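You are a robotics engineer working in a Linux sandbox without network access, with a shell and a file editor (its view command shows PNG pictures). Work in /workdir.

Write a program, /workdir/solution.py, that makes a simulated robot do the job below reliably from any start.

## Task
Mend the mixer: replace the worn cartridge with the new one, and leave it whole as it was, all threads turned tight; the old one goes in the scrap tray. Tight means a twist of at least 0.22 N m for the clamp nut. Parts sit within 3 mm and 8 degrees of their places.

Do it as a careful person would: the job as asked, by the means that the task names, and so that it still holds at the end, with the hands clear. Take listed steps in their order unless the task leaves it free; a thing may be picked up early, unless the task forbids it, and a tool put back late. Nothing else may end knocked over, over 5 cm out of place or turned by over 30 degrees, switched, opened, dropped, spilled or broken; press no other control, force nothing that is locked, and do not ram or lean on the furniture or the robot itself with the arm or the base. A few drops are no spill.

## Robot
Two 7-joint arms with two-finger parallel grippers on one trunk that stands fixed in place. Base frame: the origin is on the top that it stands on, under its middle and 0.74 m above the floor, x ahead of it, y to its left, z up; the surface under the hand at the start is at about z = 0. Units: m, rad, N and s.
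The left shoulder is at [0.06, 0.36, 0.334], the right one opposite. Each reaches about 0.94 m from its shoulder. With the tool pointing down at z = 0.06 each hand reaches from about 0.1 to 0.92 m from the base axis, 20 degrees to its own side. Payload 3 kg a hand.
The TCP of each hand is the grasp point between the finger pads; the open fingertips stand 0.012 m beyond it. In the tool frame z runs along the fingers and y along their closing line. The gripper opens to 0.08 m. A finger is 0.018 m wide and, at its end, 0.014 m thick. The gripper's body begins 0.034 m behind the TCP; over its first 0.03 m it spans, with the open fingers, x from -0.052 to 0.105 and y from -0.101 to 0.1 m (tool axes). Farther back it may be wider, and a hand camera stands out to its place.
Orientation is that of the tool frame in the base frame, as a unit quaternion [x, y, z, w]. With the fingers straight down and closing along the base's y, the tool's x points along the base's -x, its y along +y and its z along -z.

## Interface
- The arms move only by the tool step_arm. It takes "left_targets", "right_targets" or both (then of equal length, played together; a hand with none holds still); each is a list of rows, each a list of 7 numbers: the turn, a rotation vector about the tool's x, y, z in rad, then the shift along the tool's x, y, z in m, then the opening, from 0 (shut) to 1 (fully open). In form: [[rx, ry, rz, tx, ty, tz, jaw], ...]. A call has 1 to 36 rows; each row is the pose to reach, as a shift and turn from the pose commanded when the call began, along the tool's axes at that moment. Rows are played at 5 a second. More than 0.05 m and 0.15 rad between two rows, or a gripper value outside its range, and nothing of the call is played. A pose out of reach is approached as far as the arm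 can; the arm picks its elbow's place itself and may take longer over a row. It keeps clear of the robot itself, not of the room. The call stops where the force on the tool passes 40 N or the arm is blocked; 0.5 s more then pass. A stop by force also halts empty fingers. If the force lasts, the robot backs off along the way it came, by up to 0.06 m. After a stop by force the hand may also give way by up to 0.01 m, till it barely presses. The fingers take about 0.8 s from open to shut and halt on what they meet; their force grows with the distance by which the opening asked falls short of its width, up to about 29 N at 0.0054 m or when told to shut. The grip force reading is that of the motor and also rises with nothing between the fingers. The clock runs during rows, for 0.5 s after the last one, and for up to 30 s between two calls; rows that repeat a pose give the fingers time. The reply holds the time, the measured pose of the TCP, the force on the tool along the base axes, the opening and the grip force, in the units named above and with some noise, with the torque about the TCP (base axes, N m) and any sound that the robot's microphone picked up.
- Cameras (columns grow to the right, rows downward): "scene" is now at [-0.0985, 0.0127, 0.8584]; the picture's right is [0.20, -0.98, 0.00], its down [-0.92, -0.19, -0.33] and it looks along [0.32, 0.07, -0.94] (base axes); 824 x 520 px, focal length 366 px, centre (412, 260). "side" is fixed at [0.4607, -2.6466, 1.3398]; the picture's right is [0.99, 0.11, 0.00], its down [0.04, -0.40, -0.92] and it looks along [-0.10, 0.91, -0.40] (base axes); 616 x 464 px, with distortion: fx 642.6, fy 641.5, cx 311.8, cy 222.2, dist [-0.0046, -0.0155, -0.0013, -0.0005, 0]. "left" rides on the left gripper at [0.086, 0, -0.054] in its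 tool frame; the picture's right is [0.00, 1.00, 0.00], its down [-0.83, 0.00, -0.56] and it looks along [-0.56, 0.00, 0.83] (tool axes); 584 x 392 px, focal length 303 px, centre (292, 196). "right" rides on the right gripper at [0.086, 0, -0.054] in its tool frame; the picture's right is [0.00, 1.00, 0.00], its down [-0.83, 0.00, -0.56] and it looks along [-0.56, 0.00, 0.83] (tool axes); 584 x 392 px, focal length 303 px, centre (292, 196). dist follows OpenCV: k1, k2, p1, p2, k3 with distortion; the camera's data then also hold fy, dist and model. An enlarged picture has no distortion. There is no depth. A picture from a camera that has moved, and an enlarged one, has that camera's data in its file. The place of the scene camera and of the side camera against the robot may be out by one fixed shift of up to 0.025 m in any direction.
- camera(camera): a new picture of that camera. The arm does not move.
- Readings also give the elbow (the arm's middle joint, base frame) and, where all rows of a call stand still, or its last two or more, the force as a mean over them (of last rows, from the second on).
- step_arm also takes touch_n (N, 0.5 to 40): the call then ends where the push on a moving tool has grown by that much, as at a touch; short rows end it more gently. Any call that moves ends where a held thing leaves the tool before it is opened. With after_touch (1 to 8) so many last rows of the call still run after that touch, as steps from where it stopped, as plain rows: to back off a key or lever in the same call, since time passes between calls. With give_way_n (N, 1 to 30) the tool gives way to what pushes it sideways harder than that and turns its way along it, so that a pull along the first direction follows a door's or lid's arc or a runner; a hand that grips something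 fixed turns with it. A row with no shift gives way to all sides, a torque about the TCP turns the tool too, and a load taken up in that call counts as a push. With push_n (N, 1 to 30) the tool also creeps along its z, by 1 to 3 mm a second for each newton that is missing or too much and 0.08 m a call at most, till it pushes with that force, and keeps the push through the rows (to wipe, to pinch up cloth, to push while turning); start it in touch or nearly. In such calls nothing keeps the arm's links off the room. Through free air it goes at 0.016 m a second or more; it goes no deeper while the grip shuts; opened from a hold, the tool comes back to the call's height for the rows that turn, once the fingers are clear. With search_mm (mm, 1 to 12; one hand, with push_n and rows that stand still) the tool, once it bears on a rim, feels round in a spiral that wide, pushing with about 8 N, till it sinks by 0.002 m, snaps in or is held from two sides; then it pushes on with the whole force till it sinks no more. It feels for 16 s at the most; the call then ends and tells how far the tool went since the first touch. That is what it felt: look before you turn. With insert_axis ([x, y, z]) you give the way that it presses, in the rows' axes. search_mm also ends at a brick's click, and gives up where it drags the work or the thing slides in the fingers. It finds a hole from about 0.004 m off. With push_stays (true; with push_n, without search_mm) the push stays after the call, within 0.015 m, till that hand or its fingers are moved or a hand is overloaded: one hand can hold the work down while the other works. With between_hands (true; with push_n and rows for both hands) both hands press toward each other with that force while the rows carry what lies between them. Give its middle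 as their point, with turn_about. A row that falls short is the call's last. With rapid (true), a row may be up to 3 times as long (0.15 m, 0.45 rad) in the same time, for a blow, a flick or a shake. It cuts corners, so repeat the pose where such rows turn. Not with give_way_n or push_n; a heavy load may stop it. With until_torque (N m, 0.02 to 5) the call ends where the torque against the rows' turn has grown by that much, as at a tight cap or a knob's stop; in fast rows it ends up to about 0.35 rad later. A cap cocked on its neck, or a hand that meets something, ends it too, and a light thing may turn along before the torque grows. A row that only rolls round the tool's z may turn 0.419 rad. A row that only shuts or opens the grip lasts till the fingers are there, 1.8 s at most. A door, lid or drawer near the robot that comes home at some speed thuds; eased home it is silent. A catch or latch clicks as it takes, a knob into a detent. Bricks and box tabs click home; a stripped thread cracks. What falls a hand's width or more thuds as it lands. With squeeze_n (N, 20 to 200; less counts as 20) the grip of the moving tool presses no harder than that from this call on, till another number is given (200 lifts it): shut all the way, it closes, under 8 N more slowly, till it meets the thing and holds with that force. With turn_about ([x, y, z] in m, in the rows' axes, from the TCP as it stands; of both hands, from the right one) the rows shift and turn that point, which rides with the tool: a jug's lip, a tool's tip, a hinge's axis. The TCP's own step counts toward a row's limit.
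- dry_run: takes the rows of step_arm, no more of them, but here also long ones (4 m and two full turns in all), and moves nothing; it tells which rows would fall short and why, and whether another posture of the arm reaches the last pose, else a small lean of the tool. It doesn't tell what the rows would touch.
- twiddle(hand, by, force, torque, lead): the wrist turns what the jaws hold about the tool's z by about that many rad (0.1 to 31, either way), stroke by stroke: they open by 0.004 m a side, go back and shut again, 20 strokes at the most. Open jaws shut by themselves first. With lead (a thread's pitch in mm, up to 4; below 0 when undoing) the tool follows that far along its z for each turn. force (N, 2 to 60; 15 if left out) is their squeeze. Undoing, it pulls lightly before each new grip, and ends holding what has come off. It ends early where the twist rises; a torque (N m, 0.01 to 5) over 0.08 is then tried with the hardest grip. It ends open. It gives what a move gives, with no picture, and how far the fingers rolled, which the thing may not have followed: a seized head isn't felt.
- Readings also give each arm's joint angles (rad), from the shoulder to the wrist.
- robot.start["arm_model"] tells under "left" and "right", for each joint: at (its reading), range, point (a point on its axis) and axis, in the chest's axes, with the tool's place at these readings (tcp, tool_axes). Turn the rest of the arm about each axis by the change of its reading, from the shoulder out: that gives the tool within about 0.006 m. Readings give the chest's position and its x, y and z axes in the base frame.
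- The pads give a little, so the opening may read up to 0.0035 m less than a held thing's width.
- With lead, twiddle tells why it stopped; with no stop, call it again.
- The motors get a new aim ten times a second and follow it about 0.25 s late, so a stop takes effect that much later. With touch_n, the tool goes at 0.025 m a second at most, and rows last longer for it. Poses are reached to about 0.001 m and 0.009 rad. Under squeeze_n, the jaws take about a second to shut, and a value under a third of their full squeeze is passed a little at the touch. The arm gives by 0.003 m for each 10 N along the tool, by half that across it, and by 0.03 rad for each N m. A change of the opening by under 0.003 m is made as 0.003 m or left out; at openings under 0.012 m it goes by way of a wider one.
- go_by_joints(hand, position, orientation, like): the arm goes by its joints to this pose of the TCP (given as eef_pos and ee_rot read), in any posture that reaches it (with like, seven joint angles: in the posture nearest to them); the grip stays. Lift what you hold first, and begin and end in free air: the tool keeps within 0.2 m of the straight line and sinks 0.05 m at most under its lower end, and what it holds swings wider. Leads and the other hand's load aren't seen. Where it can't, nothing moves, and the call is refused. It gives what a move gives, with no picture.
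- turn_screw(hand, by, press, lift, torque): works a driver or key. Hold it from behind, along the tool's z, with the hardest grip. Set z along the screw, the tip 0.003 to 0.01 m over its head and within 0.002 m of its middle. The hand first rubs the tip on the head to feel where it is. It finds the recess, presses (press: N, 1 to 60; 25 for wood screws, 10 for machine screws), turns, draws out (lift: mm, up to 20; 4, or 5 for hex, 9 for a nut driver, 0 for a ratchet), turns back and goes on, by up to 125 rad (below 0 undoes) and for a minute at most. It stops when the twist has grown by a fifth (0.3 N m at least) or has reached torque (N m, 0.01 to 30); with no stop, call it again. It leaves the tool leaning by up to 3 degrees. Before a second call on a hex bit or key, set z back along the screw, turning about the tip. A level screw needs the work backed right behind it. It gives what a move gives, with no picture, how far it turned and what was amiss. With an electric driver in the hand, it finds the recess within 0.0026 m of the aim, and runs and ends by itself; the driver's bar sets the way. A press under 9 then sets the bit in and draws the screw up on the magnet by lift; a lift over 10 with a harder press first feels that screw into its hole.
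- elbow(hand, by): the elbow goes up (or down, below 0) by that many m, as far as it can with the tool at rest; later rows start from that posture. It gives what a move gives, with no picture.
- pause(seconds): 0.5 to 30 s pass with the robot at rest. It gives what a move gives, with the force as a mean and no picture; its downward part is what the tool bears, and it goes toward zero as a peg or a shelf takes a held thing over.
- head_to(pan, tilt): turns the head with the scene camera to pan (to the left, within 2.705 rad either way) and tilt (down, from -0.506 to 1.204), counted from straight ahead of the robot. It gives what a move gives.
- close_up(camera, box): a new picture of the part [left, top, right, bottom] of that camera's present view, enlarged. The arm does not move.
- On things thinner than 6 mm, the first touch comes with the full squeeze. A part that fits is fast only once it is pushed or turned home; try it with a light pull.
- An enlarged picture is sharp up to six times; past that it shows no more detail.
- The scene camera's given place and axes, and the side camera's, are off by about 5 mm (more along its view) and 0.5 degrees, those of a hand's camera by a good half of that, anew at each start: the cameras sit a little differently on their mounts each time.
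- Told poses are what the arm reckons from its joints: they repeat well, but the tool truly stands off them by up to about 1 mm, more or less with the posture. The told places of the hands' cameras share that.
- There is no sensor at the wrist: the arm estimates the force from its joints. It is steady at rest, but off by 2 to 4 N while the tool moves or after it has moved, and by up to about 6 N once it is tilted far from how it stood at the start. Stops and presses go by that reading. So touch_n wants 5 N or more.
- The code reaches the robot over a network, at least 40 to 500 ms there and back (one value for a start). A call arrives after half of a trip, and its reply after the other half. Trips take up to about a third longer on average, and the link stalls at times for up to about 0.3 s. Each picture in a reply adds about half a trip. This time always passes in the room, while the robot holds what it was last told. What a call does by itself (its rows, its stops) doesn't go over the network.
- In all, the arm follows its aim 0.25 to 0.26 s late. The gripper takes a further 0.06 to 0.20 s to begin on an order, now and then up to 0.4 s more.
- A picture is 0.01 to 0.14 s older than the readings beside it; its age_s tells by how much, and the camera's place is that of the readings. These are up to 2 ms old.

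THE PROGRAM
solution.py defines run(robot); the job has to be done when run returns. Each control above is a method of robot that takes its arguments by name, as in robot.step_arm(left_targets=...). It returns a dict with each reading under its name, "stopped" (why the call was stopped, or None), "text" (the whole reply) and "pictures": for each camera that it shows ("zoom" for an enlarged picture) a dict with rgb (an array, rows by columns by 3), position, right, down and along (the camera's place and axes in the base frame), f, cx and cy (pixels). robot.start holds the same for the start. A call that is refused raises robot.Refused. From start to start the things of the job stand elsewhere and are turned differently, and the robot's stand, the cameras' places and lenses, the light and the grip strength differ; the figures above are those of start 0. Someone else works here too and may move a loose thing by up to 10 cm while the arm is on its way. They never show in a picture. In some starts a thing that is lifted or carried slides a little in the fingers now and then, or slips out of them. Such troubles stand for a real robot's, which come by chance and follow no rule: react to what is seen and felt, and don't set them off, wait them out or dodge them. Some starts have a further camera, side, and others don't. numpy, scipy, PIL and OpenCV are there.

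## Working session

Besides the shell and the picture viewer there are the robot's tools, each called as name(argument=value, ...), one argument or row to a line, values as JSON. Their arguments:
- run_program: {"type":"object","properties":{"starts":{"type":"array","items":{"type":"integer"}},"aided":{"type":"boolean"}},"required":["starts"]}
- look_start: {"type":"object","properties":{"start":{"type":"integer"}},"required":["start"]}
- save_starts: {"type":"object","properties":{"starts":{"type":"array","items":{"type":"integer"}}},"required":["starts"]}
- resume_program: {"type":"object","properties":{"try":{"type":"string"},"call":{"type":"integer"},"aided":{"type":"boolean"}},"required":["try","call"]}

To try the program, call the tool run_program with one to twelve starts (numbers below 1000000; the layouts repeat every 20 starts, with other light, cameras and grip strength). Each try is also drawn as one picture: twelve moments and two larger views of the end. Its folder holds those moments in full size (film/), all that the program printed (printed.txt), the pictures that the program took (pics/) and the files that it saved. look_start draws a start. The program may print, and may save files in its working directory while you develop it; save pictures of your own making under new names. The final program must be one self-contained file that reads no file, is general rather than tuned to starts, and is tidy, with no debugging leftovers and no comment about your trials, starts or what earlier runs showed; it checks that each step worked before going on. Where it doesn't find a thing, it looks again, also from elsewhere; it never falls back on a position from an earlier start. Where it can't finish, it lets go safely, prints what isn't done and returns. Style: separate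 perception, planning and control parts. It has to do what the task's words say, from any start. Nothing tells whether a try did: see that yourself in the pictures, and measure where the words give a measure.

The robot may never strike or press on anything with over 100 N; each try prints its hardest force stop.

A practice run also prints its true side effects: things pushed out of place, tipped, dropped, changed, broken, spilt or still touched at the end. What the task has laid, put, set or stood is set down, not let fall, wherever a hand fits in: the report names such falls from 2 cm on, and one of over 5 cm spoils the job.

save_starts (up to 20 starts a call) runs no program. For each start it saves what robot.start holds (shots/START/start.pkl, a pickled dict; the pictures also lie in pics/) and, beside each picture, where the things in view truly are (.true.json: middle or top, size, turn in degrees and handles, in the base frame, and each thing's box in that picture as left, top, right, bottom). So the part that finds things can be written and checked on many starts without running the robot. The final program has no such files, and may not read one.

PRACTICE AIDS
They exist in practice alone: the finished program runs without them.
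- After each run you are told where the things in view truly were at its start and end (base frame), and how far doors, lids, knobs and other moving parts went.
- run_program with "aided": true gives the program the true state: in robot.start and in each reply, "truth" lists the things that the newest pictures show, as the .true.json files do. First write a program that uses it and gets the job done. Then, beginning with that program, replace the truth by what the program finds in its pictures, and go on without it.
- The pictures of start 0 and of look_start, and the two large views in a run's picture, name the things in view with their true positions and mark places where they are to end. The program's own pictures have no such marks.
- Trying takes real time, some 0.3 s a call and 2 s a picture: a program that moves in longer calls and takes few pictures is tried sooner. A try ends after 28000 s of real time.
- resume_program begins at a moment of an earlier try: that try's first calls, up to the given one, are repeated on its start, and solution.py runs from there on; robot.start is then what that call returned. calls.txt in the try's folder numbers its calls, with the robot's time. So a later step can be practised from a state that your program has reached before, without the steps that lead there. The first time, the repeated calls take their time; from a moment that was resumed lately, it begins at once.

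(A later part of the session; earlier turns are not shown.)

```bash
cd /workdir && cat src/39_eyes.py src/40_reach.py
```

```text
# =============================================================================
# Perception: the cameras, and what they tell about the bench
# =============================================================================

SURE, LIKELY, MAYBE = 0.37, 0.3, 0.23   # merits of a sighting
NOWHERE = Pose.level([0, 0, 0])


class Camera:
    """One camera. carrier: gives the present pose of what it is mounted on."""

    def __init__(self, robot, name, carrier=lambda: NOWHERE):
        self.robot, self.name, self.carrier = robot, name, carrier
        self.lens = View(robot.start["pictures"][name])
        self.place = carrier().inverse() @ self.lens.told
        self.mount = None

    def view(self, point=None, size=0.0):
        """A new picture, enlarged to show about this much round a point."""
        whole = self.lens.size
        half, middle = whole / 2, whole / 2
        if point is not None:
            across, down, depth = (self.carrier() @ self.place).inner(point)
            scale = self.lens.focal / max(depth, 0.02)
            half = half * np.clip(scale * size / whole[1], 1 / 6, 1)
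            middle = np.clip(self.lens.centre + scale * np.array([across, down]), half, whole - half)
        box = [int(round(edge)) for edge in (*(middle - half), *(middle + half))]
        return View(self.robot.close_up(camera=self.name, box=box)["pictures"]["zoom"], self.mount)


def fit_mount(views, world, mixer_doubt):
    """How a hand camera sits on its mount and where the mixer stands, from views of the mixer
    that go by the camera's told pose; and how well the worst of the views bears that out."""
    def mount_of(numbers):
        return Pose(numbers[:3], turn(numbers[3:6]))

    def mixer_of(numbers):
        return world.mixer.turned(numbers[8] * UP).shifted([*numbers[6:8], 0.0])

    def seeming(index, height, numbers):
        told, wobble = views[index].told, numbers[9:].reshape(-1, 3)[index]
        return (told @ mount_of(numbers).inverse() @ told.inverse()
                @ mixer_of(numbers).shifted(height * UP + wobble))

    def misses(numbers):
        pixels = [view.project(seeming(index, 0.0, numbers).outer(corners))
                  - view.project(plates[index].outer(corners)) for index, view in enumerate(views)]
        return np.r_[numbers / doubt, np.ravel(pixels) / 4]

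    doubt = np.r_[[0.003, 0.003, 0.005], [0.006] * 3, mixer_doubt, [0.0004] * 3 * len(views)]
    screens, corners = world.sights("plate", "leaflet"), np.array(SCREWS)[:, :3]
    plates = [search(view, PLATE, [world.mixer], 0.02, LEVEL * [1, 1, 10, 1, 1, 0.2],
                     others=screens)[0].pose for view in views]
    numbers = least_squares(misses, 0 * doubt, x_scale=doubt).x
    sightings = [(view, PLATE, partial(seeming, index, 0.0)) for index, view in enumerate(views)]
    numbers = fit_edges(sightings, doubt, (6, 4, 3), screens, numbers)
    top = PARTS[world.fitted[-1]] if world.fitted else None
    shape, height = (top.shape, top.seat) if top else (BODY, 0.0)
    sightings += [(view, shape, partial(seeming, index, height)) for index, view in enumerate(views)]
    numbers = fit_edges(sightings, doubt, (5, 3, 2, 1.5),
                        [thing for thing in screens if thing[0] is not shape], numbers)
    support = min(edge_support(view, PLATE, seeming(index, 0.0, numbers), screens)[0]
                  for index, view in enumerate(views))
    return mount_of(numbers), mixer_of(numbers), support


def bench_maps(view, world):
    """Where on the bench a part can lie, and how far each place is from anything but bare bench."""
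    blue = ndimage.binary_opening(top_map(view, view.colours["bench"]) > 0.5, iterations=2)
    patches, _ = ndimage.label(blue)
    sizes = np.bincount(patches.ravel())
    large = np.isin(patches, 1 + np.flatnonzero(sizes[1:] > 0.1 * sizes[1:].max()))
    hull = cv2.convexHull(cv2.findNonZero(large.astype(np.uint8)))
    bench = cv2.fillConvexPoly(np.zeros(blue.shape, np.uint8), hull, 1).astype(bool)
    behind_known = top_map(view, cover(view, world.sights("leaflet"), 4)) > 0.1
    free = distance_from(world.solids, lattice(MAP_X, MAP_Y, [0.005])).reshape(bench.shape) > 0
    return (ndimage.binary_erosion(bench, iterations=5) & free,
            MAP_CELL * ndimage.distance_transform_edt(bench & (blue | behind_known)))


def is_bare(view, place, radius, screens):
    """Whether the bench is bare round a place, as far as it shows past these things."""
    points = place + lattice(*[np.arange(-radius, radius, 0.003)] * 2, [0.0])
    pixels = view.project(points[np.linalg.norm(points - place, axis=1) < radius])
    pixels = pixels[view.frames(pixels) & (sample(np.float32(cover(view, screens, 8)), pixels) < 0.1)]
    return len(pixels) < 20 or np.mean(sample(view.colours["bench"], pixels) < 0.3) < 0.1


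def examine(views, world, name, spot, earlier=()):
    """The merit of the best sighting of a part near a spot, however it lies, and its pose in each
    view. The last view is searched, and all are used to measure it. earlier: poses to try too."""
    shape, view, screens = PARTS[name].shape, views[-1], world.sights(name)
    if world.is_aloft(spot):
        searches = [partial(find_on_mixer, view, world, name, screens)]
    else:
        searches = [partial(find_at, view, world, name, spot, screens),
                    partial(find_leaning, view, world, name, spot, screens)]
    best = None
    for find in searches:
        for rough in [*earlier, *(sighting.pose for sighting in find()[:3])]:
            for doubt, bonus in ((LEVEL, 1.1), (ANYHOW, 1.0)) if len(views) > 1 else ((LEVEL, 1.1),):
                poses = reconcile(views, shape, rough, doubt, screens)
                merit = bonus * np.mean([rate(each, shape, pose, screens).merit
                                         for each, pose in zip(views, poses)])
                if best is None or merit > best[0]:
                    best = merit, poses
        if best[0] > 1.25 * SURE:
            break
    return best


def find_again(view, name, pose, screens):
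    """A part's pose if it still lies about as it did, else None. Where it shows right at the
    expected place, a weaker sighting will do."""
    found = search(view, PARTS[name].shape, [pose], 0.012, LEVEL * [1, 1, 2, 2, 2, 1],
                   others=screens, swing=0.13)
    unmoved = np.linalg.norm(found[0].pose.origin - pose.origin) < 0.003
    return best_of(found, MAYBE if unmoved else SURE)


def find_in_hand(view, name, tool, held, screens):
    """A held part's pose in the tool frame, or None. Most likely it has at most slid down between
    the pads; any other shift, swing or twist has to show clearly."""
    shape, frame, expected = PARTS[name].shape, tool.axes[:, [2, 0, 1]], tool @ held
    fall = tool.axes[:, 1] * tool.axes[2, 1] - UP
    best = slide(view, shape, expected, fall, 0.018, [0.002, 0.0002, 0.0003, 0.006, 0.002, 0.002],
                 frame, screens)
    turned = [expected.turned(angle * tool.axes[:, 1], tool.origin)
              for angle in np.linspace(-0.6, 0.6, 13)]
    if PARTS[name].keyed:
        turned += [expected.turned(angle * expected.axes[:, 2]) for angle in np.linspace(-0.3, 0.3, 12)]
    for guesses in ([expected], turned):
        free = search(view, shape, guesses, 0.016, [0.004, 0.002, 0.0004, 0.08, 0.006, 0.04], frame,
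                      screens, 0.002)[0]
        best = free if free.merit > best.merit + 0.1 else best
        if best.merit >= SURE:
            break
    pose = best_of([best], LIKELY)
    return None if pose is None else tool.inverse() @ pose


def measure_on_mixer(view, name, seat, screens):
    """A sighting of a part on the mixer's axis, give or take its play, at whatever height it has
    got to."""
    return max((slide(view, PARTS[name].shape, seat.shifted(0.012 * UP + play), UP, 0.016,
                      [0.0003, 0.0003, 0.002, 0.015, 0.015, 0.07], others=screens)
                for play in (0 * UP, *0.0009 * unit(headings(6)))),
               key=lambda sighting: sighting.merit)
# =============================================================================
# Planning: reach, clearance and routes
# =============================================================================

REACH = (0.305, 0.76)          # of the wrist from its shoulder, seen from above
TWIST_RANGE = (-2.0, 1.85)     # of the last joint, as far as the elbow stays up
INWARD = 1.6                   # the bearing from a shoulder past which the wrist is behind the mast
HANDEDNESS = {"left": 1, "right": -1}
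FULL_OPENING = 0.08
HOVER = 0.08                   # how far back from its work a hand arrives and looks
TRAVEL_HEIGHT = 0.078          # whatever travels stays above all that stands loose on the bench
TOUCHING, ROOMY = 0.0015, 0.02


@dataclass(frozen=True)
class Move:
    """A pose for a hand to work in, and how wide its fingers are as it comes and goes."""
    side: str
    tool: Pose
    opening: float
    shift: np.ndarray = None   # the way that it is then to go, if any

    def is_like(self, other):
        return self.side == other.side and close_to(self.tool, other.tool, 0.03, 0.3)


def close_to(pose, other, distance, angle):
    return (np.linalg.norm(pose.origin - other.origin) < distance
            and np.linalg.norm(turn_between(pose.axes, other.axes)) < angle)


def tool_axes(yaw, pitch=0.0, roll=0.0):
    """At zero the tool points down and its camera looks along x. Pitch raises the camera."""
    return Rotation.from_euler("ZXY", [yaw, roll, np.pi + pitch]).as_matrix()


def yaw_of(tool):
    return bearing(tool.axes[:, 1]) - np.pi / 2


def backed(tool, distance):
    return tool.shifted(-distance * tool.axes[:, 2])


def stance_of(side, tool):
    """A tool pose as seen from the shoulder: distance, bearing, height, twist, pitch and roll."""
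    way, (x_up, y_up, z_up) = tool.origin - SHOULDERS[side], tool.axes[2]
    twist = HANDEDNESS[side] * wrap(yaw_of(tool) - bearing(way))
    return np.array([np.hypot(*way[:2]), bearing(way), way[2], twist, np.arctan2(x_up, -z_up),
                     np.arcsin(np.clip(y_up, -1, 1))])


def tool_at(side, stance):
    distance, azimuth, height, twist, pitch, roll = stance
    return Pose(SHOULDERS[side] + distance * unit(azimuth) + height * UP,
                tool_axes(azimuth + HANDEDNESS[side] * twist, pitch, roll))


def rest_move(side):
    return Move(side, tool_at(side, [0.38, 0.32 * HANDEDNESS[side], 0.38, 0, 0, 0]), FULL_OPENING)


def strain(side, tool):
    """How awkward a pose is for this arm; infinite where it is out of reach."""
    distance, azimuth, _, twist, _, _ = stance_of(side, backed(tool, HINGE_BACK))
    if not (REACH[0] <= distance <= REACH[1] and TWIST_RANGE[0] <= twist <= TWIST_RANGE[1]
            and -HANDEDNESS[side] * azimuth <= INWARD):
        return np.inf
    return (0.02 * twist ** 2 + 0.1 * ramp(abs(twist), 1.55, 2.0)
            + 0.2 * ramp(distance, REACH[0] + 0.04, REACH[0]) + 0.2 * ramp(distance, 0.66, REACH[1]))


@lru_cache(maxsize=64)
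def cloud(shape):
    return np.vstack([shape.points, shape.skin[0]])


@lru_cache(maxsize=64)
def hand_cloud(opening):
    """Points all over the hand, in the tool frame."""
    return np.vstack([cloud(fingers(opening)), cloud(HAND), cloud(WRIST)])


@lru_cache(maxsize=1)
def hand_corners():
    """The points of the hand that can be its lowest."""
    points = hand_cloud(FULL_OPENING)
    return points[ConvexHull(points).vertices]


@lru_cache(maxsize=64)
def corridor(opening):
    """Points that the hand passes on its way in from its hover pose."""
    return np.vstack([hand_cloud(opening), hand_cloud(opening)[::3] - HOVER * UP]
                     + [cloud(HAND)[::2] - back * UP for back in (0.025, 0.05)]
                     + [fingers(opening).points - back * UP for back in (0.012, 0.025, 0.04)])


def forearm_cloud(side, tool):
    """Points all over the forearm, as it stands with the elbow up."""
    pivot, along = backed(tool, HINGE_BACK).origin, tool.axes[:, 2]
    home = SHOULDERS[side] - pivot
    slope = np.interp(np.hypot(*home[:2]), REACH, (1.1, 0.45))
    to_elbow = np.cos(slope) * unit(bearing(home)) + np.sin(slope) * UP
    level = np.cross(to_elbow, UP)
    hinge = np.cross(along, to_elbow) + 1e-6 * level
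    hinge *= np.sign(hinge @ level) / np.linalg.norm(hinge)
    forearm = Pose(pivot + HINGE_OFFSET * np.cross(hinge, along),
                   np.column_stack([to_elbow, hinge, np.cross(to_elbow, hinge)]))
    return forearm.outer(cloud(FOREARM))


def gaps(obstacles, points, enough=ROOMY):
    """The least distance of the points from each obstacle, counted up to enough."""
    least = np.full(len(obstacles), enough)
    for index, (shape, pose) in enumerate(obstacles):
        local = pose.inner(points)
        near = ((local > shape.low - enough) & (local < shape.high + enough)).all(1)
        if near.any():
            least[index] = min(enough, shape.distance(local[near]).min())
    return least


def crowding(obstacles, points):
    """A cost for coming near things; infinite where the points touch one, or the bench."""
    if points[:, 2].min() < TOUCHING:
        return np.inf
    room = gaps(obstacles, points)
    return np.inf if (room < TOUCHING).any() else 0.4 * np.sum((1 - room / ROOMY) ** 3)


def but_trunk(obstacles):
    return [thing for thing in obstacles if thing[0] not in (MAST, ARM_COLUMN)]


def crowding_of(obstacles, move, hand=corridor):
    """The cost of a move for what the hand and the forearm come near."""
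    return (crowding(obstacles, move.tool.outer(hand(move.opening)))
            + crowding(but_trunk(obstacles), forearm_cloud(move.side, move.tool)))


def cheapest_first(offers, surcharge):
    """The options of (cost, option) pairs, in the order of cost plus surcharge. The surcharge is
    only worked out as far as needed; an infinite one rules an option out."""
    waiting = []
    for index, (cost, option) in enumerate(sorted(offers, key=lambda offer: offer[0])):
        while waiting and waiting[0][0] <= cost + 0.03:
            yield heapq.heappop(waiting)[2]
        total = cost + surcharge(option) if cost < np.inf else cost
        if total < np.inf:
            heapq.heappush(waiting, (total, index, option))
    yield from (option for _, _, option in sorted(waiting))


def stances_along(corners, stride=0.03, swing=0.12):
    """Stances in short steps through these corners, without the first."""
    steps = []
    for start, end in zip(corners, corners[1:]):
        out, round_, up, twist, pitch, roll = np.abs(end - start)
        count = max(np.linalg.norm([out, round_ * max(start[0], end[0]), up]) / stride,
                    np.linalg.norm([round_ + twist, pitch, roll]) / swing)
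        steps += list(np.linspace(start, end, int(np.ceil(count)) + 1)[1:])
    return steps


def plan_routes(obstacles, side, start, goal, points):
    """Ways from a stance to a tool pose: up, across as low as the things on the way allow, and
    down. points: the hand and its load, in the tool frame. The robot minds its own trunk."""
    obstacles, end = but_trunk(obstacles), stance_of(side, goal)
    lower, higher = sorted([start[2], end[2]])

    def clouds(stances):
        tools = [tool_at(side, stance) for stance in stances]
        return np.vstack([tool.outer(points) for tool in tools]
                         + [forearm_cloud(side, tool) for tool in tools])

    def raise_clear(track):
        """Lift a level track until the way is free. Gives how far that is over both its ends."""
        swept = clouds([track[0], *stances_along(track, 0.02, 0.15)])
        for rise in np.arange(max(0.0, TRAVEL_HEIGHT - swept[:, 2].min()), 0.3, 0.012):
            if (gaps(obstacles, swept + rise * UP) >= wanted).all():
                track[:, 2] += rise
                upright = stances_along([start, track[0]]) + stances_along([track[-1], end])
                free = (gaps(obstacles, clouds([end, *upright])) >= np.minimum(wanted, 0.004)).all()
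                return max(0.0, track[0, 2] - higher) if free and track[0, 2] < 0.45 else np.inf
        return np.inf

    wanted = np.minimum(*(gaps(obstacles, clouds([stance])) for stance in (start, end))) - 0.002
    turn_first, turn_last = np.r_[start[:3], end[3:]], np.r_[end[:3], start[3:]]
    farther, nearer = ((start + end) / 2 + [out, 0, 0, 0, 0, 0] for out in (0.07, -0.08))
    nearer[0] = max(nearer[0], REACH[0] + 0.01)
    offers = []
    for cost, height in [(0.0, higher)] + [(0.2, lower)] * int(higher > lower + 0.05):
        for rank, between in enumerate(([], [turn_first], [turn_last], [nearer], [farther])):
            track = np.array([start, *between, end])
            track[:, 2] = height
            offers.append((cost + 0.03 * rank, track))
    for track in cheapest_first(offers, raise_clear):
        yield [tool_at(side, stance) for stance in stances_along([start, *track, end])]
```

```bash
cd /workdir && cat src/45_plan.py src/50_control.py
```

```text
# =============================================================================
# Planning: where to look from, how to take a part, and where to set it down
# =============================================================================

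PITCHES = np.radians(np.arange(-36, 73, 4))
LOOK_OFFSETS = np.array([(0, 0, 0), (-0.02, 0, 0.04), (-0.04, 0, 0.09), (-0.1, 0, 0.06), (-0.2, 0, 0.12),
                         (0, 0.05, 0.03), (0, -0.05, 0.03), (0, 0.11, 0.08), (0, -0.11, 0.08)])
SPOT_GRID = lattice(np.arange(0.08, 0.6, 0.02), np.arange(-0.5, 0.5, 0.02), [0.0])


def ranked_sides(world):
    """The hands, first the one that has the mixer best within its reach."""
    return sorted(SHOULDERS, key=lambda side: (
        not 0.36 < np.linalg.norm(world.mixer.origin - SHOULDERS[side]) < 0.66, side == "left"))


def working_side(world):
    return ranked_sides(world)[0]


def finger_room(name):
    """The openings with which to come to a part, the wider one first."""
    return [min(FULL_OPENING, PARTS[name].width + spare) for spare in (0.028, 0.012)]


def plan_looks(world, sides, target, now, unlike=(), rise=HOVER + 0.01):
    """Poses from which a hand's camera has a clear view of a point. now: the hands' poses.
    unlike: poses whose direction of view is not to be repeated."""
    obstacles, offers = world.obstacles(), []
    for side in sides:
        for yaw in headings(16):
            alike = sum(ramp(abs(wrap(yaw - yaw_of(tool))), 1.4, 0.0) for tool in unlike)
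            turning = 0.02 * abs(wrap(yaw - yaw_of(now[side])))
            for offset in LOOK_OFFSETS:
                tool = Pose(target + turn(yaw * UP) @ offset + rise * UP, tool_axes(yaw))
                cost = 0.3 * sides.index(side) + 2 * alike + turning + 3 * np.linalg.norm(offset)
                offers.append((cost + strain(side, tool), Move(side, tool, FULL_OPENING)))
    patch = target + 0.02 * unit(headings(8))
    screens = [thing for thing in obstacles if thing[0] is not STRANGER
               and gaps([thing], target[None])[0] > 0.004]

    def surcharge(move):
        eye = move.tool.outer(HAND_CAMERA)
        hidden = np.any([shape.hides(pose.inner(patch), pose.inner(eye))
                         for shape, pose in screens], 0)
        return 3 * crowding_of(obstacles, move, hand_cloud) + hidden.mean()

    return cheapest_first(offers, surcharge)


def lean_of(held):
    """How far a held part's axis is turned about the closing line from a straight hold."""
    return float(np.arctan2(-held.axes[0, 2], -held.axes[2, 2]))


def layings(name, held):
    """The pitches at which a held part can be set on a floor so that it comes to rest, as
    (cost, pitch, quarter turns from upright). Gravity does what the hand cannot."""
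    part, lean = PARTS[name], lean_of(held)
    pitches = np.append(PITCHES, np.clip(-lean, PITCHES[0], PITCHES[-1]))
    ups = np.stack([np.sin(pitches), 0 * pitches, -np.cos(pitches)])
    room = (hand_corners() @ ups).min(0) - (held.outer(part.shape.points) @ ups).min(0)
    tilts = np.abs(wrap(pitches + lean))
    quarters = np.rint(tilts / (np.pi / 2))
    askew = np.abs(tilts - quarters * np.pi / 2)
    steady = (room > TOUCHING) & (askew < np.where(quarters == 0, part.topple, 0.24))
    costs = quarters * (1 + askew) + askew + 0.15 * np.abs(pitches)
    return sorted(zip(costs[steady], pitches[steady], quarters[steady]))


def straight_holds(name, pose):
    """Tool poses that hold a part along its axis."""
    return [pose @ Pose(PARTS[name].grip * UP, tool_axes(angle)) for angle in headings(36)]


def slanted_holds(name, pose):
    """Tool poses with the closing line square to a part's axis and about level, as (cost, pose)."""
    level = np.cross(UP, pose.axes[:, 2]) + 1e-3 * pose.axes[:, 1]
    for angle in bearing(level @ pose.axes) + headings(24):
        closing = pose.axes @ unit(angle)
        roll = np.arcsin(np.clip(closing[2], -1, 1))
        for pitch in PITCHES if abs(roll) < 0.3 else ():
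            axes = tool_axes(bearing(closing) - np.pi / 2, pitch, roll)
            for rank, height in enumerate(PARTS[name].waists):
                for back in (0.0, 0.004, 0.008):
                    cost = 0.1 + 0.05 * rank + 10 * back + 0.1 * abs(pitch) + 0.5 * abs(roll)
                    yield cost, backed(Pose(pose.outer(height * UP), axes), back)


def is_good_hold(name, held):
    """Whether a part stands along the fingers, and as deep between them as its fitting needs."""
    part = PARTS[name]
    return held.axes[2, 2] < -0.995 and -0.003 < held.origin[2] - part.grip < part.leeway


def plan_fittings(world, side, name, held):
    """Poses of the hand in which the part that it holds is on its seat."""
    if not is_good_hold(name, held):
        return []
    angles = [0.0] if PARTS[name].keyed else headings(36)
    tools = [world.seat(name).turned(angle * UP) @ held.inverse() for angle in angles]
    return [Move(side, tool, finger_room(name)[0]) for tool in tools if strain(side, tool) < np.inf]


def rank_at_mixer(world, name, moves, now):
    """These moves of a hand at the mixer, the roomiest first."""
    obstacles = world.obstacles(name, "body", *world.fitted)
    offers = [(strain(move.side, move.tool) + 0.02 * abs(wrap(yaw_of(move.tool) - yaw_of(now))), move)
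              for move in moves]
    return cheapest_first(offers, partial(crowding_of, obstacles))


def can_close(name, pose, tool, opening):
    """Whether the fingers get to the part's round side without meeting the rest of it."""
    part = [(PARTS[name].shape, pose)]
    return (gaps(part, tool.outer(corridor(opening)))[0] >= TOUCHING
            and gaps(part, tool.outer(cloud(fingers(PARTS[name].width + 0.005))))[0] >= TOUCHING)


def plan_removals(world, side, name, now):
    """Holds on a part that sits on its seat."""
    seat, opening = world.seat(name), finger_room(name)[0]
    tools = [tool for tool in straight_holds(name, seat)
             if name != "lever" or abs(tool.axes[:, 0] @ seat.axes[:, 0]) > 0.98]
    return rank_at_mixer(world, name, [Move(side, tool, opening) for tool in tools], now)


def plan_grasps(world, name, takers, to_fit=False):
    """Holds on a loose part. Best are those with which one of the takers can fit it or stand it
    upright at once, then those that bring it nearer to that."""
    pose, offers = world.loose[name], []
    holds = [(0.0, tool) for tool in straight_holds(name, pose)] if pose.tilt < 0.6 else []
    for cost, tool in holds + list(slanted_holds(name, pose)):
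        if tool.outer(hand_corners())[:, 2].min() < TOUCHING:
            continue
        held, straight = tool.inverse() @ pose, cost == 0.0
        strains = {side: strain(side, tool) for side in SHOULDERS}
        ways = layings(name, held) if min(strains.values()) < np.inf else []
        for side in SHOULDERS if ways else ():
            total = cost + strains[side] + ways[0][0] + (0.6 * (side != takers[0]) if side in takers
                                                         else 1.0)
            if to_fit and straight and side in takers:
                fittings = plan_fittings(world, side, name, held) if PARTS[name].keyed else None
                total += -2.0 if fittings is None else min(
                    [0.0] + [strain(side, fitting.tool) - 2.0 for fitting in fittings])
            if straight and PARTS[name].keyed:
                total += 0.1 * abs(held.heading)
            offers += [(total + 0.15 * rank, Move(side, tool, opening))
                       for rank, opening in enumerate(finger_room(name))]
    obstacles = world.obstacles(name)

    def surcharge(move):
        closes = can_close(name, pose, move.tool, move.opening)
        return crowding_of(obstacles, move) if closes else np.inf

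    return cheapest_first(offers, surcharge)


def cramp(obstacles, points):
    """How hemmed in these points are. Tall things keep a hand off from farther."""
    sway = [0.12 if pose.outer(shape.points)[:, 2].max() > 0.06 else 0.04 for shape, pose in obstacles]
    return np.sum(ramp(gaps(obstacles, points, 0.12), np.array(sway), 0.0) ** 2)


def ways_out(obstacles, points):
    """Level shifts along which these points slide freely to more room, as (cost, shift)."""
    least, before = np.minimum(gaps(obstacles, points), 0.002) - 0.001, cramp(obstacles, points)
    for way in unit(headings(16)):
        for shift in np.outer([0.08, 0.05, 0.025], way):
            swept = np.vstack([points + share * shift for share in (0.1, 0.25, 0.5, 0.75, 1.0)])
            cost = cramp(obstacles, points + shift) - before
            if cost < -0.05 and (gaps(obstacles, swept) >= least).all():
                yield cost, shift
                break


def plan_drags(world, name):
    """Moves that set the shut fingers on top of a part, to draw it out into the open."""
    part, pose, obstacles, offers = PARTS[name], world.loose[name], world.obstacles(name), []
    points = cloud(part.shape)
    round_ = pose.outer(points[np.hypot(*points.T[:2]) < part.radius + 1e-4])
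    top = round_[round_[:, 2] > round_[:, 2].max() - 0.0015]
    stances = [(0.1 * abs(pitch), tool_axes(yaw, pitch)) for yaw in headings(16)
               for pitch in (0.0, -0.25, -0.45, 0.4, 0.8, 1.1)]
    for way_cost, shift in ways_out(obstacles, pose.outer(points[::3]) + 0.002 * UP):
        for share in (0.0, 0.5, 1.0):
            touch = (1 - share) * top.mean(0) + share * top[np.argmax(top @ shift)]
            for cost, axes in stances:
                tips = fingers(0.0).points @ axes.T
                tool = Pose(touch - tips[tips[:, 2] < tips[:, 2].min() + 0.001].mean(0), axes)
                offers += [(way_cost + cost + 0.2 * share + 0.1 * rank
                            + max(strain(side, tool), strain(side, tool.shifted(shift))),
                            Move(side, tool, 0.0, shift))
                           for rank, side in enumerate(ranked_sides(world))]

    def surcharge(move):
        cost = crowding_of(obstacles, move)
        for share in (0.5, 1.0) if cost < np.inf else ():
            cost += crowding_of(obstacles, replace(move, tool=move.tool.shifted(share * move.shift)))
        return 0.3 * cost

    return cheapest_first(offers, surcharge)


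def neighbours(world, name):
    """The loose parts near enough to this one to keep a hand from it, the nearest first."""
    others = [other for other in world.loose if other != name]
    room = gaps([(PARTS[other].shape, world.loose[other]) for other in others],
                world.loose[name].outer(PARTS[name].shape.points), 0.1)
    return [other for gap, other in sorted(zip(room, others)) if gap < 0.1]


def bench_spots(world, name, sides):
    """Roomy places on the bare bench, near the mixer and well within these hands' reach, as
    (cost, place)."""
    things = world.obstacles(name) + [(WHOLE_MIXER, world.mixer)]
    room = np.minimum(*(distance_from(things, SPOT_GRID + height * UP)
                        for height in (0.005, 0.04))) - PARTS[name].radius
    cells = np.rint((SPOT_GRID[:, :2] - [MAP_X[0], MAP_Y[0]]) / MAP_CELL).astype(int)
    bare = world.bare[cells[:, 0], cells[:, 1]] - PARTS[name].radius
    from_mixer = np.linalg.norm(SPOT_GRID - world.mixer.origin, axis=1)
    costs = (2 * from_mixer + 0.8 * ramp(room, 0.06, 0.01) ** 2 + 0.3 * ramp(bare, 0.03, 0.0)
             + 0.2 * ramp(distance_from(TRUNK, SPOT_GRID), 0.15, 0.05))
    if world.leaflet is not None:
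        costs += 0.6 * ramp(world.leaflet.inner(SPOT_GRID)[:, 0], -0.02, 0.08)
    costs[(room < 0.012) | (bare < 0.0) | (from_mixer < 0.11)] = np.inf
    for side in sides:
        distance = np.linalg.norm(SPOT_GRID - SHOULDERS[side], axis=1)
        costs += 0.4 * ramp(distance, 0.37, REACH[0]) + 0.4 * ramp(distance, 0.62, REACH[1])
        costs[(distance < REACH[0] + 0.015) | (distance > REACH[1] - 0.04)] = np.inf
    return [(costs[i], SPOT_GRID[i]) for i in np.argsort(costs)[:60] if costs[i] < np.inf]


def tray_spots(world):
    """Places on the tray's floor, the middle first, as (cost, place)."""
    shifts = lattice([-0.022, 0.0, 0.022], [-0.018, 0.0, 0.018], [TRAY_FLOOR])
    return [(8 * np.hypot(*shift[:2]), world.tray.outer(shift)) for shift in shifts]


def plan_puts(world, side, name, held, spots, now):
    """Poses of the hand in which the part that it holds touches down on one of these spots."""
    part, offers = PARTS[name], []
    for way_cost, pitch, quarters in layings(name, held)[:10]:
        for yaw in headings(24):
            tool = Pose(np.zeros(3), tool_axes(yaw, pitch))
            pose = tool @ held
            foot = np.r_[pose.outer(part.shape.middle[2] * UP)[:2], part.lowest(pose)]
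            cost = way_cost + 0.02 * abs(wrap(yaw - yaw_of(now)))
            if part.keyed and quarters == 0:
                cost += 0.05 * abs(wrap(pose.heading - world.mixer.heading))
            for spot_cost, spot in spots:
                move = Move(side, tool.shifted(spot - foot), finger_room(name)[1])
                # A part left lying is best taken again from either side, with the wrist half turned
                crosswise = 0.3 * abs(np.cos(stance_of(side, move.tool)[3])) * (quarters > 0)
                offers.append((cost + spot_cost + crosswise + strain(side, move.tool), move))
    obstacles = world.obstacles(name)
    load = held.outer(part.shape.points)

    def surcharge(move):
        placed = move.tool.outer(load)
        placed[:, 2] = np.maximum(placed[:, 2], placed[:, 2].min() + 0.008)
        return (2 * crowding_of(obstacles, replace(move, opening=finger_room(name)[0]))
                + crowding(obstacles, placed))

    return cheapest_first(offers, surcharge)


def tray_takers(world):
    """The hands that can stand a cartridge in the tray, the working hand first. An arm that has to
    fold up tight for it feels the touch poorly, and only counts when there is no other."""
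    held = Pose(PARTS["old"].grip * UP, tool_axes(0.0))
    moves = [move for side in ranked_sides(world) for move in islice(
        plan_puts(world, side, "old", held, tray_spots(world), rest_move(side).tool), 1)]
    if not moves:
        raise Unreachable("no hand gets to the scrap tray")
    easy = [move for move in moves if stance_of(move.side, move.tool)[0] > REACH[0] + 0.012]
    return [move.side for move in easy or moves]
# =============================================================================
# Control: one arm's moves, grips and touches
# =============================================================================

class Arm:
    """One arm. Rows are counted from where the tool is measured to be, so that each call takes
    out what the last one left over."""
    ROWS_A_CALL = 22

    def __init__(self, robot, side):
        self.robot, self.side = robot, side
        self.sounds = ""
        self.read(robot.start)
        self.jaw = min(1.0, self.opening / FULL_OPENING)

    def read(self, reply):
        def reading(name):
            return reply[f"{self.side}_{name}"]

        self.tool = Pose(np.array(reading("eef_pos"), float),
                         Rotation.from_quat(reading("ee_rot")).as_matrix())
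        self.opening, self.joints = reading("opening"), reading("joint angles")
        self.sounds += "".join(line for line in reply["text"].splitlines() if line.startswith("heard"))

    @property
    def stance(self):
        stance = stance_of(self.side, self.tool)
        stance[3] = self.joints[6] + wrap(stance[3] - self.joints[6])
        return stance

    @property
    def is_numb(self):
        """With its upper arm near upright, as it is for near work, and turned about itself, an arm
        tells forces poorly and chatters on whatever is fixed."""
        distance = stance_of(self.side, backed(self.tool, HINGE_BACK))[0]
        return abs(self.joints[2]) > np.interp(distance, (0.4, 0.6), (0.4, 1.0))

    @property
    def heard_it_latch(self):
        """Whether the last sound of a push fit was its snap, and not the pop with which it comes off."""
        return self.sounds.rfind("snap") > self.sounds.rfind("pop")

    def call(self, control, **arguments):
        """Use one of the robot's controls. Gives why it stopped, or an empty text."""
        try:
            reply = getattr(self.robot, control)(**arguments)
        except self.robot.Refused as refusal:
            raise Stopped(f"the {self.side} arm refused a move: {refusal}") from refusal
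        self.read(reply)
        stop = reply["stopped"] or ""
        if "left the tool" in stop:
            raise Slipped(f"a part slipped out of the {self.side} hand")
        if "out of reach" in reply["text"]:
            raise Stopped(f"the {self.side} arm fell short")
        return stop

    def rows(self, poses):
        """The rows for these poses, with turns that run on past half a turn."""
        rows, last = [], np.zeros(3)
        for pose in poses:
            step = self.tool.inverse() @ pose
            short = Rotation.from_matrix(step.axes).as_rotvec()
            long = short * (1 - 2 * np.pi / max(np.linalg.norm(short), 1e-9))
            last = short if np.linalg.norm(short - last) <= np.linalg.norm(long - last) else long
            rows.append([float(value) for value in (*last, *step.origin, self.jaw)])
        return {f"{self.side}_targets": rows}

    def can_follow(self, poses):
        picks = np.unique(np.linspace(0, len(poses) - 1, 34).round().astype(int))
        try:
            return "fall short" not in self.robot.dry_run(**self.rows([poses[i] for i in picks]))["text"]
        except self.robot.Refused:
            return False

    def follow(self, poses, touch=None):
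        """Go through these poses. With touch (N) the move ends at that push; tells whether it did."""
        options = {} if touch is None else {"touch_n": touch}
        for first in range(0, len(poses), self.ROWS_A_CALL):
            stop = self.call("step_arm", **self.rows(poses[first:first + self.ROWS_A_CALL]), **options)
            if "as much as was asked" in stop:
                return True
            if stop:
                raise Stopped(f"the {self.side} hand was stopped: {stop}")
        return False

    def travel(self, poses, opening=None):
        """Go through these poses and come to rest, opening an empty hand on the way."""
        if opening is not None:
            self.jaw = opening / FULL_OPENING
        self.follow(poses + poses[-1:] * 2)

    def line_to(self, goal, stride=0.025):
        way, swing = goal.origin - self.tool.origin, turn_between(self.tool.axes, goal.axes)
        count = int(max(np.linalg.norm(way) / stride, np.linalg.norm(swing) / 0.1)) + 1
        return [self.tool.turned(share * swing).shifted(share * way)
                for share in np.arange(1, count + 1) / count]

    def move_to(self, goal, stride=0.025):
        self.travel(self.line_to(goal, stride))

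    def feel_to(self, goal, force=7.0, stride=0.002):
        """Go slowly and straight toward a pose. Tells whether something stopped the tool."""
        return self.follow(self.line_to(goal, stride), force)

    def close_in(self, goal, steps=3):
        """Come to a pose along the tool, ending in short steps that each correct the last."""
        for left in range(steps, -1, -1):
            if self.feel_to(backed(goal, 0.003 * left), 14.0, 0.005):
                raise Trouble(f"the {self.side} hand met something on its way in")

    def set_opening(self, opening, wait=0):
        self.jaw = min(1.0, opening / FULL_OPENING)
        self.follow([self.tool] * (1 + wait))

    def press(self, force, **options):
        """Push along the tool with this force, standing still otherwise."""
        self.call("step_arm", **self.rows([self.tool] * 5), push_n=force, **options)

    def press_on(self, depth):
        """Add to a push by aiming this much deeper."""
        self.follow([backed(self.tool, -depth)] * 4)

    def press_and_twist(self, force, swing):
        """Push along the tool while it turns about its axis, this far one way and then the other."""
        turns = [self.tool.turned(angle * self.tool.axes[:, 2])
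                 for angle in swing * np.sin(np.linspace(0, 2 * np.pi, 21))]
        self.call("step_arm", **self.rows(turns), push_n=force)

    def twiddle(self, angle, pitch, torque):
        """Turn what is between the fingers along its thread (pitch in mm), with up to this torque.
        Gives the twist at which it stopped, or zero if it went all the way."""
        stop = self.call("twiddle", hand=self.side, by=angle, force=30, torque=torque,
                         lead=float(np.copysign(pitch, angle)))
        self.jaw = min(1.0, self.opening / FULL_OPENING)
        slipped = re.search(r"at about ([\d.]+) N m", stop)
        return torque if "torque asked for" in stop else float(slipped[1]) if slipped else 0.0

    def straighten(self):
        """Take the plainest posture on the spot, pointing down with the wrist untwisted."""
        distance, azimuth, height = self.stance[:3]
        tool = tool_at(self.side, [np.clip(distance, 0.36, 0.6), azimuth, height, 0, 0, 0])
        self.call("go_by_joints", hand=self.side, position=[*map(float, tool.origin)],
                  orientation=[*map(float, Rotation.from_matrix(tool.axes).as_quat())],
                  like=[-HANDEDNESS[self.side] * float(azimuth), 0.0, 0.0, 2.5, 0.0, 0.9, 0.0])

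    def pause(self, seconds):
        self.call("pause", seconds=seconds)
```

```bash
cd /workdir && cat src/60_hands.py
```

```text
# =============================================================================
# Skills: looking, taking, carrying and setting down
# =============================================================================

FIRM_PULL = 35.0   # N, more than any push fit holds


class Worker:
    """The robot at the bench: its arms, its cameras and what it knows."""

    def __init__(self, robot):
        self.world = World()
        self.arms = {side: Arm(robot, side) for side in SHOULDERS}
        self.cameras = {side: Camera(robot, side, lambda arm=arm: arm.tool)
                        for side, arm in self.arms.items()}
        self.cameras["scene"] = Camera(robot, "scene")
        self.arm = self.arms["right"]   # the one at work; the other rests
        self.load = self.held = None    # the part in its hand, and its pose in the tool frame
        self.leads = {}                 # where to begin looking for parts whose pose is not sure
        self.barred = []                # moves on the way to which an arm was stopped

    # --- getting about -------------------------------------------------------

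    def go(self, moves, back=HOVER):
        """Bring a hand to the first of these moves that it can get to, stopping short by back."""
        failed = list(self.barred)
        for move in moves:
            if len(failed) > 40:
                break
            if not any(move.is_like(other) for other in failed):
                self.take_turn(move.side)
                try:
                    if self.arrive(move, back):
                        return move
                except Stopped:
                    self.barred.append(move)
                    raise
                failed.append(move)
        self.barred.clear()
        raise Unreachable("no hand gets there")

    def arrive(self, move, back):
        """Travel there. An empty hand comes anew if its arm has got numb on the way."""
        arrived = self.travel(move, back)
        if arrived and self.arm.is_numb and not self.load:
            self.unwind(self.arm)
            return self.travel(move, back)
        return arrived

    def travel(self, move, back=0.0):
        arm, hover = self.arms[move.side], backed(move.tool, back)
        points = hand_cloud(move.opening)
        if self.load:
            points = np.vstack([points, self.held.outer(PARTS[self.load].shape.points[::3])])
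        routes = ([arm.line_to(hover)] if close_to(arm.tool, hover, 0.02, 0.2) else
                  plan_routes(self.world.obstacles(), move.side, arm.stance, hover, points))
        work = [backed(move.tool, back / 2), move.tool]
        if move.shift is not None:
            work += [move.tool.shifted(share * move.shift) for share in (0.5, 1.0)]
        for route in routes:
            if arm.can_follow(route + work):
                arm.travel(route, None if self.load else move.opening)
                return True
        return False

    def rest(self, side):
        arm, move = self.arms[side], rest_move(side)
        if not close_to(arm.tool, move.tool, 0.02, 0.2) and not self.travel(move):
            self.unwind(arm)
            if not self.travel(move):
                raise Trouble(f"the {side} hand does not get clear")

    def unwind(self, arm):
        """Lift a hand well over everything and straighten its arm."""
        arm.move_to(arm.tool.shifted(max(0.0, 0.33 - arm.tool.origin[2]) * UP))
        with suppress(Stopped):
            arm.straighten()

    def take_turn(self, side):
        """Let this arm work, with the other out of its way."""
        if self.arm.side != side:
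            self.rest(self.arm.side)
            self.arm = self.arms[side]

    def look_from(self, sides, target, unlike=(), rise=HOVER + 0.01):
        now = {side: arm.tool for side, arm in self.arms.items()}
        return self.go(plan_looks(self.world, sides, target, now, unlike, rise), back=0.0)

    # --- looking -------------------------------------------------------------

    def view(self, point=None, size=0.0):
        return self.cameras[self.arm.side].view(point, size)

    def view_of(self, name, pose, margin=0.03):
        shape = PARTS[name].shape
        return self.view(pose.outer(shape.middle), np.max(shape.high - shape.low) + 2 * margin)

    def screens(self, *but):
        """What may stand between the working hand's camera and a thing."""
        hand = [(fingers(round(self.arm.opening + 0.0005 * bool(self.load), 3)), self.arm.tool)]
        if self.load and self.load not in but:
            hand.append((PARTS[self.load].shape, self.arm.tool @ self.held))
        return self.world.sights(*but) + hand

    def calibrate(self, side):
        """Find how a hand's camera sits, from views of the mixer. The working hand's views also
        tell exactly where the mixer stands."""
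        world, camera, tools, views = self.world, self.cameras[side], [], []
        leading = side == working_side(world)
        camera.mount = None
        for _ in range(3):
            target = world.mixer.shifted(0.05 * UP).origin
            tools.append(self.look_from([side], target, tools, rise=0.16).tool)
            views.append(self.view(target, 0.22))
            if leading and len(views) == 1:
                mixer = best_of(search(views[0], WHOLE_MIXER, [world.mixer], 0.04,
                                       LEVEL * [1, 1, 8, 1, 1, 1], step=0.004, swing=0.1), MAYBE)
                if mixer is None:
                    raise Trouble("the hand camera does not show the mixer")
                world.mixer = Pose.level(mixer.origin * [1, 1, 0], mixer.heading)
        doubt = (0.005, 0.005, 0.03) if leading else (0.001, 0.001, 0.003)
        mount, mixer, support = fit_mount(views, world, doubt)
        if support < (0.55 if leading else SURE):
            raise Trouble(f"the {side} hand's views of the mixer do not agree")
        camera.mount = mount
        if leading:
            world.mixer = mixer

    def ready_camera(self, side):
        """Calibrate this hand's camera before its first use. Tells whether the hand had to move."""
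        needed = self.cameras[side].mount is None
        if needed:
            self.calibrate(side)
        return needed

    def survey(self):
        """Look over the bench from the head with both arms at rest; find the tray again."""
        for side in self.arms:
            self.rest(side)
        world, scene = self.world, self.cameras["scene"]
        view = scene.view()
        world.leaflet = find_leaflet(view, world.sights("leaflet")) or world.leaflet
        world.tray = find_tray(view, world.sights("tray", "leaflet")) or world.tray
        world.bench, world.bare = bench_maps(view, world)
        return view

    def wide_views(self, lead):
        """Views of the bench for as long as they are wanted: over the lead, from the head, and
        from all round the mixer."""
        middle = self.world.mixer.origin
        if lead is not None:
            self.look_with_any(lead * [1, 1, 0], rise=0.24)
            yield self.view()
        whole = self.survey()
        yield self.cameras["scene"].view(middle, 0.5)
        yield whole
        for angle in headings(6):
            with suppress(Trouble):
                self.look_with_any(middle + 0.16 * unit(angle), rise=0.24)
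                yield self.view()

    def look_with_any(self, target, unlike=(), rise=HOVER + 0.01):
        """Bring a hand with a calibrated camera over a point."""
        while self.ready_camera(self.look_from(ranked_sides(self.world), target, unlike, rise).side):
            pass

    def inspect(self, name, spot):
        """Look at a spot closely, from as many sides as it takes. Gives the merit of the best
        sighting of the part there, and its pose."""
        world, tools, views, poses = self.world, [], [], []
        aloft = world.is_aloft(spot)
        target = spot * [1, 1, 0] + (world.summit if aloft else PARTS[name].shape.middle[2]) * UP
        for count in range(1, 5):
            self.look_with_any(target, tools, HOVER + (0.03 if aloft else 0.015))
            tools.append(self.arm.tool)
            views.append(self.view(target, 0.17 if name == "lever" else 0.13))
            merit, poses = examine(views, world, name, target, poses[-1:])
            pose = replace(poses[-1], origin=np.mean([pose.origin for pose in poses], 0))
            if merit < MAYBE:
                break
            target, margin = pose.outer(PARTS[name].shape.middle), np.inf
            if name == "new" and pose.tilt < 0.6:
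                angle, margin = turn_to_tab(views, poses, world.sights("leaflet", name))
                pose = pose.turned(angle * pose.axes[:, 2])
            plain = pose.tilt < 0.03 and not aloft and name != "new"
            if merit >= SURE and (plain or count > 1) and margin > 6:
                break
        return merit, pose

    def suspects(self, name, lead):
        """Spots where a part seems to be, from ever more views of the bench."""
        spots = []
        for view in self.wide_views(lead):
            for sighting in find_anywhere(view, self.world, name, self.screens(name))[:3]:
                spot = sighting.pose.outer(PARTS[name].shape.middle)
                if sighting.merit >= MAYBE and all(np.linalg.norm(spot - old) > 0.015 for old in spots):
                    spots.append(spot)
                    yield spot

    def locate(self, name):
        """Make sure of where a loose part is, searching for it if need be. A weak sighting will
        only do when a whole search brings no better one."""
        world = self.world
        if name in world.loose and name not in self.leads:
            return
        lead, known = self.leads.get(name), world.loose.pop(name, None)
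        if lead is not None:
            world.strangers.append(lead * [1, 1, 0])
        world.strangers.append(world.mixer.origin + (world.summit - 0.02) * UP)
        merit, pose = (0.0, None) if known is None else self.inspect(name, lead)
        for spot in self.suspects(name, lead) if merit < SURE else ():
            with suppress(Trouble):
                merit, pose = max((merit, pose), self.inspect(name, spot), key=lambda found: found[0])
            if merit >= SURE:
                break
        if merit < MAYBE:
            raise Trouble(f"the {PARTS[name].title} is nowhere to be seen")
        world.strangers.clear()
        world.loose[name] = pose
        self.leads.pop(name, None)

    def doubt(self, name, place=None):
        """Note that a part has to be looked for, from this place on or from where it last was."""
        if place is None:
            place = self.world.loose[name].outer(PARTS[name].shape.middle)
        self.leads[name] = np.array(place, float)

    def is_holding(self):
        return self.load is not None and self.arm.opening > PARTS[self.load].width - 0.01

    def check_hold(self):
        """See how the part sits in the hand now."""
        name, arm = self.load, self.arm
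        if not self.is_holding():
            raise Slipped(f"the {PARTS[name].title} is not in the hand")
        held = find_in_hand(self.view_of(name, arm.tool @ self.held, 0.018), name, arm.tool,
                            self.held, self.screens(name))
        self.held = self.held if held is None else held

    # --- taking and setting down ---------------------------------------------

    def close_on(self, name):
        self.arm.set_opening(0.0)
        if abs(self.arm.opening - PARTS[name].width) > 0.005:
            raise Trouble(f"the fingers did not close on the {PARTS[name].title}")

    def grip(self, name, pose):
        self.close_on(name)
        self.note_held(name, pose)

    def note_held(self, name, pose):
        held = self.arm.tool.inverse() @ pose
        self.load = name
        self.held = held.shifted([0.0, -held.outer(PARTS[name].waists[0] * UP)[1], 0.0])
        self.world.loose.pop(name, None)

    def comes_free(self, force, way=UP):
        """Whether what is in the fingers follows them under a pull of no more than this."""
        return not self.arm.feel_to(self.arm.tool.shifted(0.014 * way), force, 0.001)

    def lift_clear(self, way=UP):
        """Draw the held part this way until it is free of the mixer or off the bench."""
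        part, arm = PARTS[self.load], self.arm
        if not self.comes_free(FIRM_PULL, way):
            self.let_go()
            raise Trouble(f"the {part.title} does not come free")
        pose = arm.tool @ self.held
        clear = self.world.summit + 0.015 if self.world.is_aloft(pose.origin) else HOVER
        rise = clear - part.lowest(pose)
        arm.move_to(arm.tool.shifted(max(rise, 0.001) * way), 0.012)
        self.check_hold()

    def draw_out(self, name):
        """Slide a part that no hand can take to where there is more room round it."""
        middle = self.world.loose[name].outer(PARTS[name].shape.middle)
        self.doubt(name)
        move = self.go(plan_drags(self.world, name))
        arm = self.arm
        arm.close_in(backed(move.tool, 0.006), steps=1)
        arm.feel_to(arm.tool.shifted(-0.014 * UP))
        self.doubt(name, middle + 0.8 * move.shift)
        arm.follow([pose.shifted(-0.002 * UP)   # the arm's give makes that a light pressure
                    for pose in arm.line_to(arm.tool.shifted(move.shift), 0.003)], touch=20.0)
        arm.move_to(backed(arm.tool, HOVER), 0.015)

    def make_room(self, name):
        """Draw a part that no hand can take into the open, or else take a neighbour away from it."""
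        world, takers = self.world, [working_side(self.world)]
        with suppress(Unreachable):
            return self.draw_out(name)
        for other in neighbours(world, name):
            place = world.loose[other].origin * [1, 1, 0]
            with suppress(Unreachable):
                self.try_to_take(other, takers)
            if self.load:
                world.strangers.append(place)
                return self.put_on_bench(takers)
        raise Trouble(f"no hand gets at the {PARTS[name].title}")

    def try_to_take(self, name, takers, to_fit=False):
        """Go to a loose part and lift it, if it is still where it was."""
        pose = self.world.loose[name]
        move = self.go(plan_grasps(self.world, name, takers, to_fit))
        if self.ready_camera(move.side):
            move = self.go([move])
        seen = find_again(self.view_of(name, pose), name, pose, self.screens(name))
        self.doubt(name)
        if seen is not None and close_to(seen, pose, 0.012, 0.25):
            try:
                self.arm.close_in(seen @ pose.inverse() @ move.tool)
                self.grip(name, seen)
            except Trouble:
                self.barred.append(move)
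                for other in neighbours(self.world, name):
                    self.doubt(other)
                raise
            self.lift_clear(UP if self.world.is_aloft(seen.origin) else -move.tool.axes[:, 2])

    def pick_up(self, name, takers, to_fit=False):
        for _ in range(7):
            self.locate(name)
            for other in neighbours(self.world, name):
                self.locate(other)
            try:
                self.try_to_take(name, takers, to_fit)
            except Unreachable:
                self.make_room(name)
            if self.load:
                return
        raise Trouble(f"there is no getting hold of the {PARTS[name].title}")

    def put_down(self, spots, is_ready):
        """Set the held part on one of the spots that spots() gives. is_ready(view, place) looks at
        the place from above, and notes what it sees."""
        name, arm = self.load, self.arm
        for count in range(6):
            lean = lean_of(self.held)
            move = self.go(plan_puts(self.world, arm.side, name, self.held, spots(), arm.tool))
            self.check_hold()
            swung = count < 2 and abs(wrap(lean_of(self.held) - lean)) > 0.12
            place = (move.tool @ self.held).outer(PARTS[name].shape.middle[2] * UP)
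            if not swung and is_ready(self.view(), place * [1, 1, 0]):
                break
        else:
            raise Trouble(f"there is no free place for the {PARTS[name].title}")
        floor = self.world.floor(place)
        tool = move.tool.shifted((floor - PARTS[name].lowest(move.tool @ self.held)) * UP)
        if arm.feel_to(backed(tool, 0.02), 12.0, 0.005):
            self.world.strangers.append(place * [1, 1, 0])
            raise Trouble(f"something is in the way of the {PARTS[name].title}")
        arm.feel_to(tool.shifted(-0.004 * UP))
        self.let_go()

    def let_go(self):
        """Open the fingers, a crack at first so that the part settles between them, and back off."""
        name, arm = self.load, self.arm
        pose = arm.tool @ self.held
        self.load = None
        self.world.loose[name] = pose
        self.doubt(name)
        if pose.tilt > 0.1:
            arm.set_opening(PARTS[name].width + 0.005, wait=4)
        arm.set_opening(finger_room(name)[0])
        arm.move_to(backed(arm.tool, HOVER), 0.015)

    def confirm(self, name):
        """See whether a part that was let go stands where it was left. For the new cartridge that
        is not enough, since it takes several views to tell where its tab is."""
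        pose = self.world.loose[name]
        if pose.tilt < 0.1 and name != "new":
            upright = Pose.level([*pose.origin[:2], self.world.floor(pose.origin)], pose.heading)
            seen = find_again(self.view_of(name, upright), name, upright, self.screens(name))
            if seen is not None:
                self.world.loose[name] = seen
                del self.leads[name]

    def put_on_bench(self, takers):
        """Set the held part down, as near upright as can be, for the first of these hands."""
        name, world = self.load, self.world

        def is_free(view, place):
            screens = self.screens("tray", "leaflet", *world.loose)
            if is_bare(view, place, PARTS[name].radius + 0.012, screens):
                return True
            world.strangers.append(place)
            return False

        self.put_down(partial(bench_spots, world, name, {self.arm.side, *takers[:1]}), is_free)
        self.confirm(name)

    def put_in_tray(self):
        name, world = self.load, self.world

        def has_stayed(view, _):
            tray = find_tray(view, self.screens("tray"))
            if tray is None:
                raise Trouble("the tray is not where it was")
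            stayed = np.linalg.norm(tray.origin - world.tray.origin) < 0.008
            world.tray = tray
            return stayed

        self.put_down(partial(tray_spots, world), has_stayed)
        self.confirm(name)

    def recover(self):
        """After a trouble, get the hand free: set down what it still holds, or note where that
        may have fallen."""
        arm = self.arm
        if self.load:
            arm.pause(1.5)
        if self.is_holding():
            self.lift_clear()
            return self.put_on_bench([working_side(self.world)])
        if self.load:
            self.doubt(self.load, arm.tool.origin)
            self.load = None
        arm.set_opening(max(arm.opening, 0.02) + 0.016 if arm.opening > 0.01 else 0.0)
        if arm.tool.origin[2] < 0.15:
            arm.move_to(backed(arm.tool, HOVER), 0.015)

    def give_up(self):
        """Set down whatever is still held, right where the hand is, and get the hand clear."""
        arm = self.arm
        with suppress(Trouble):
            if self.is_holding():
                arm.feel_to(arm.tool.shifted(-arm.tool.origin[2] * UP), stride=0.004)
                self.let_go()
        with suppress(Trouble):
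            self.rest(arm.side)
```

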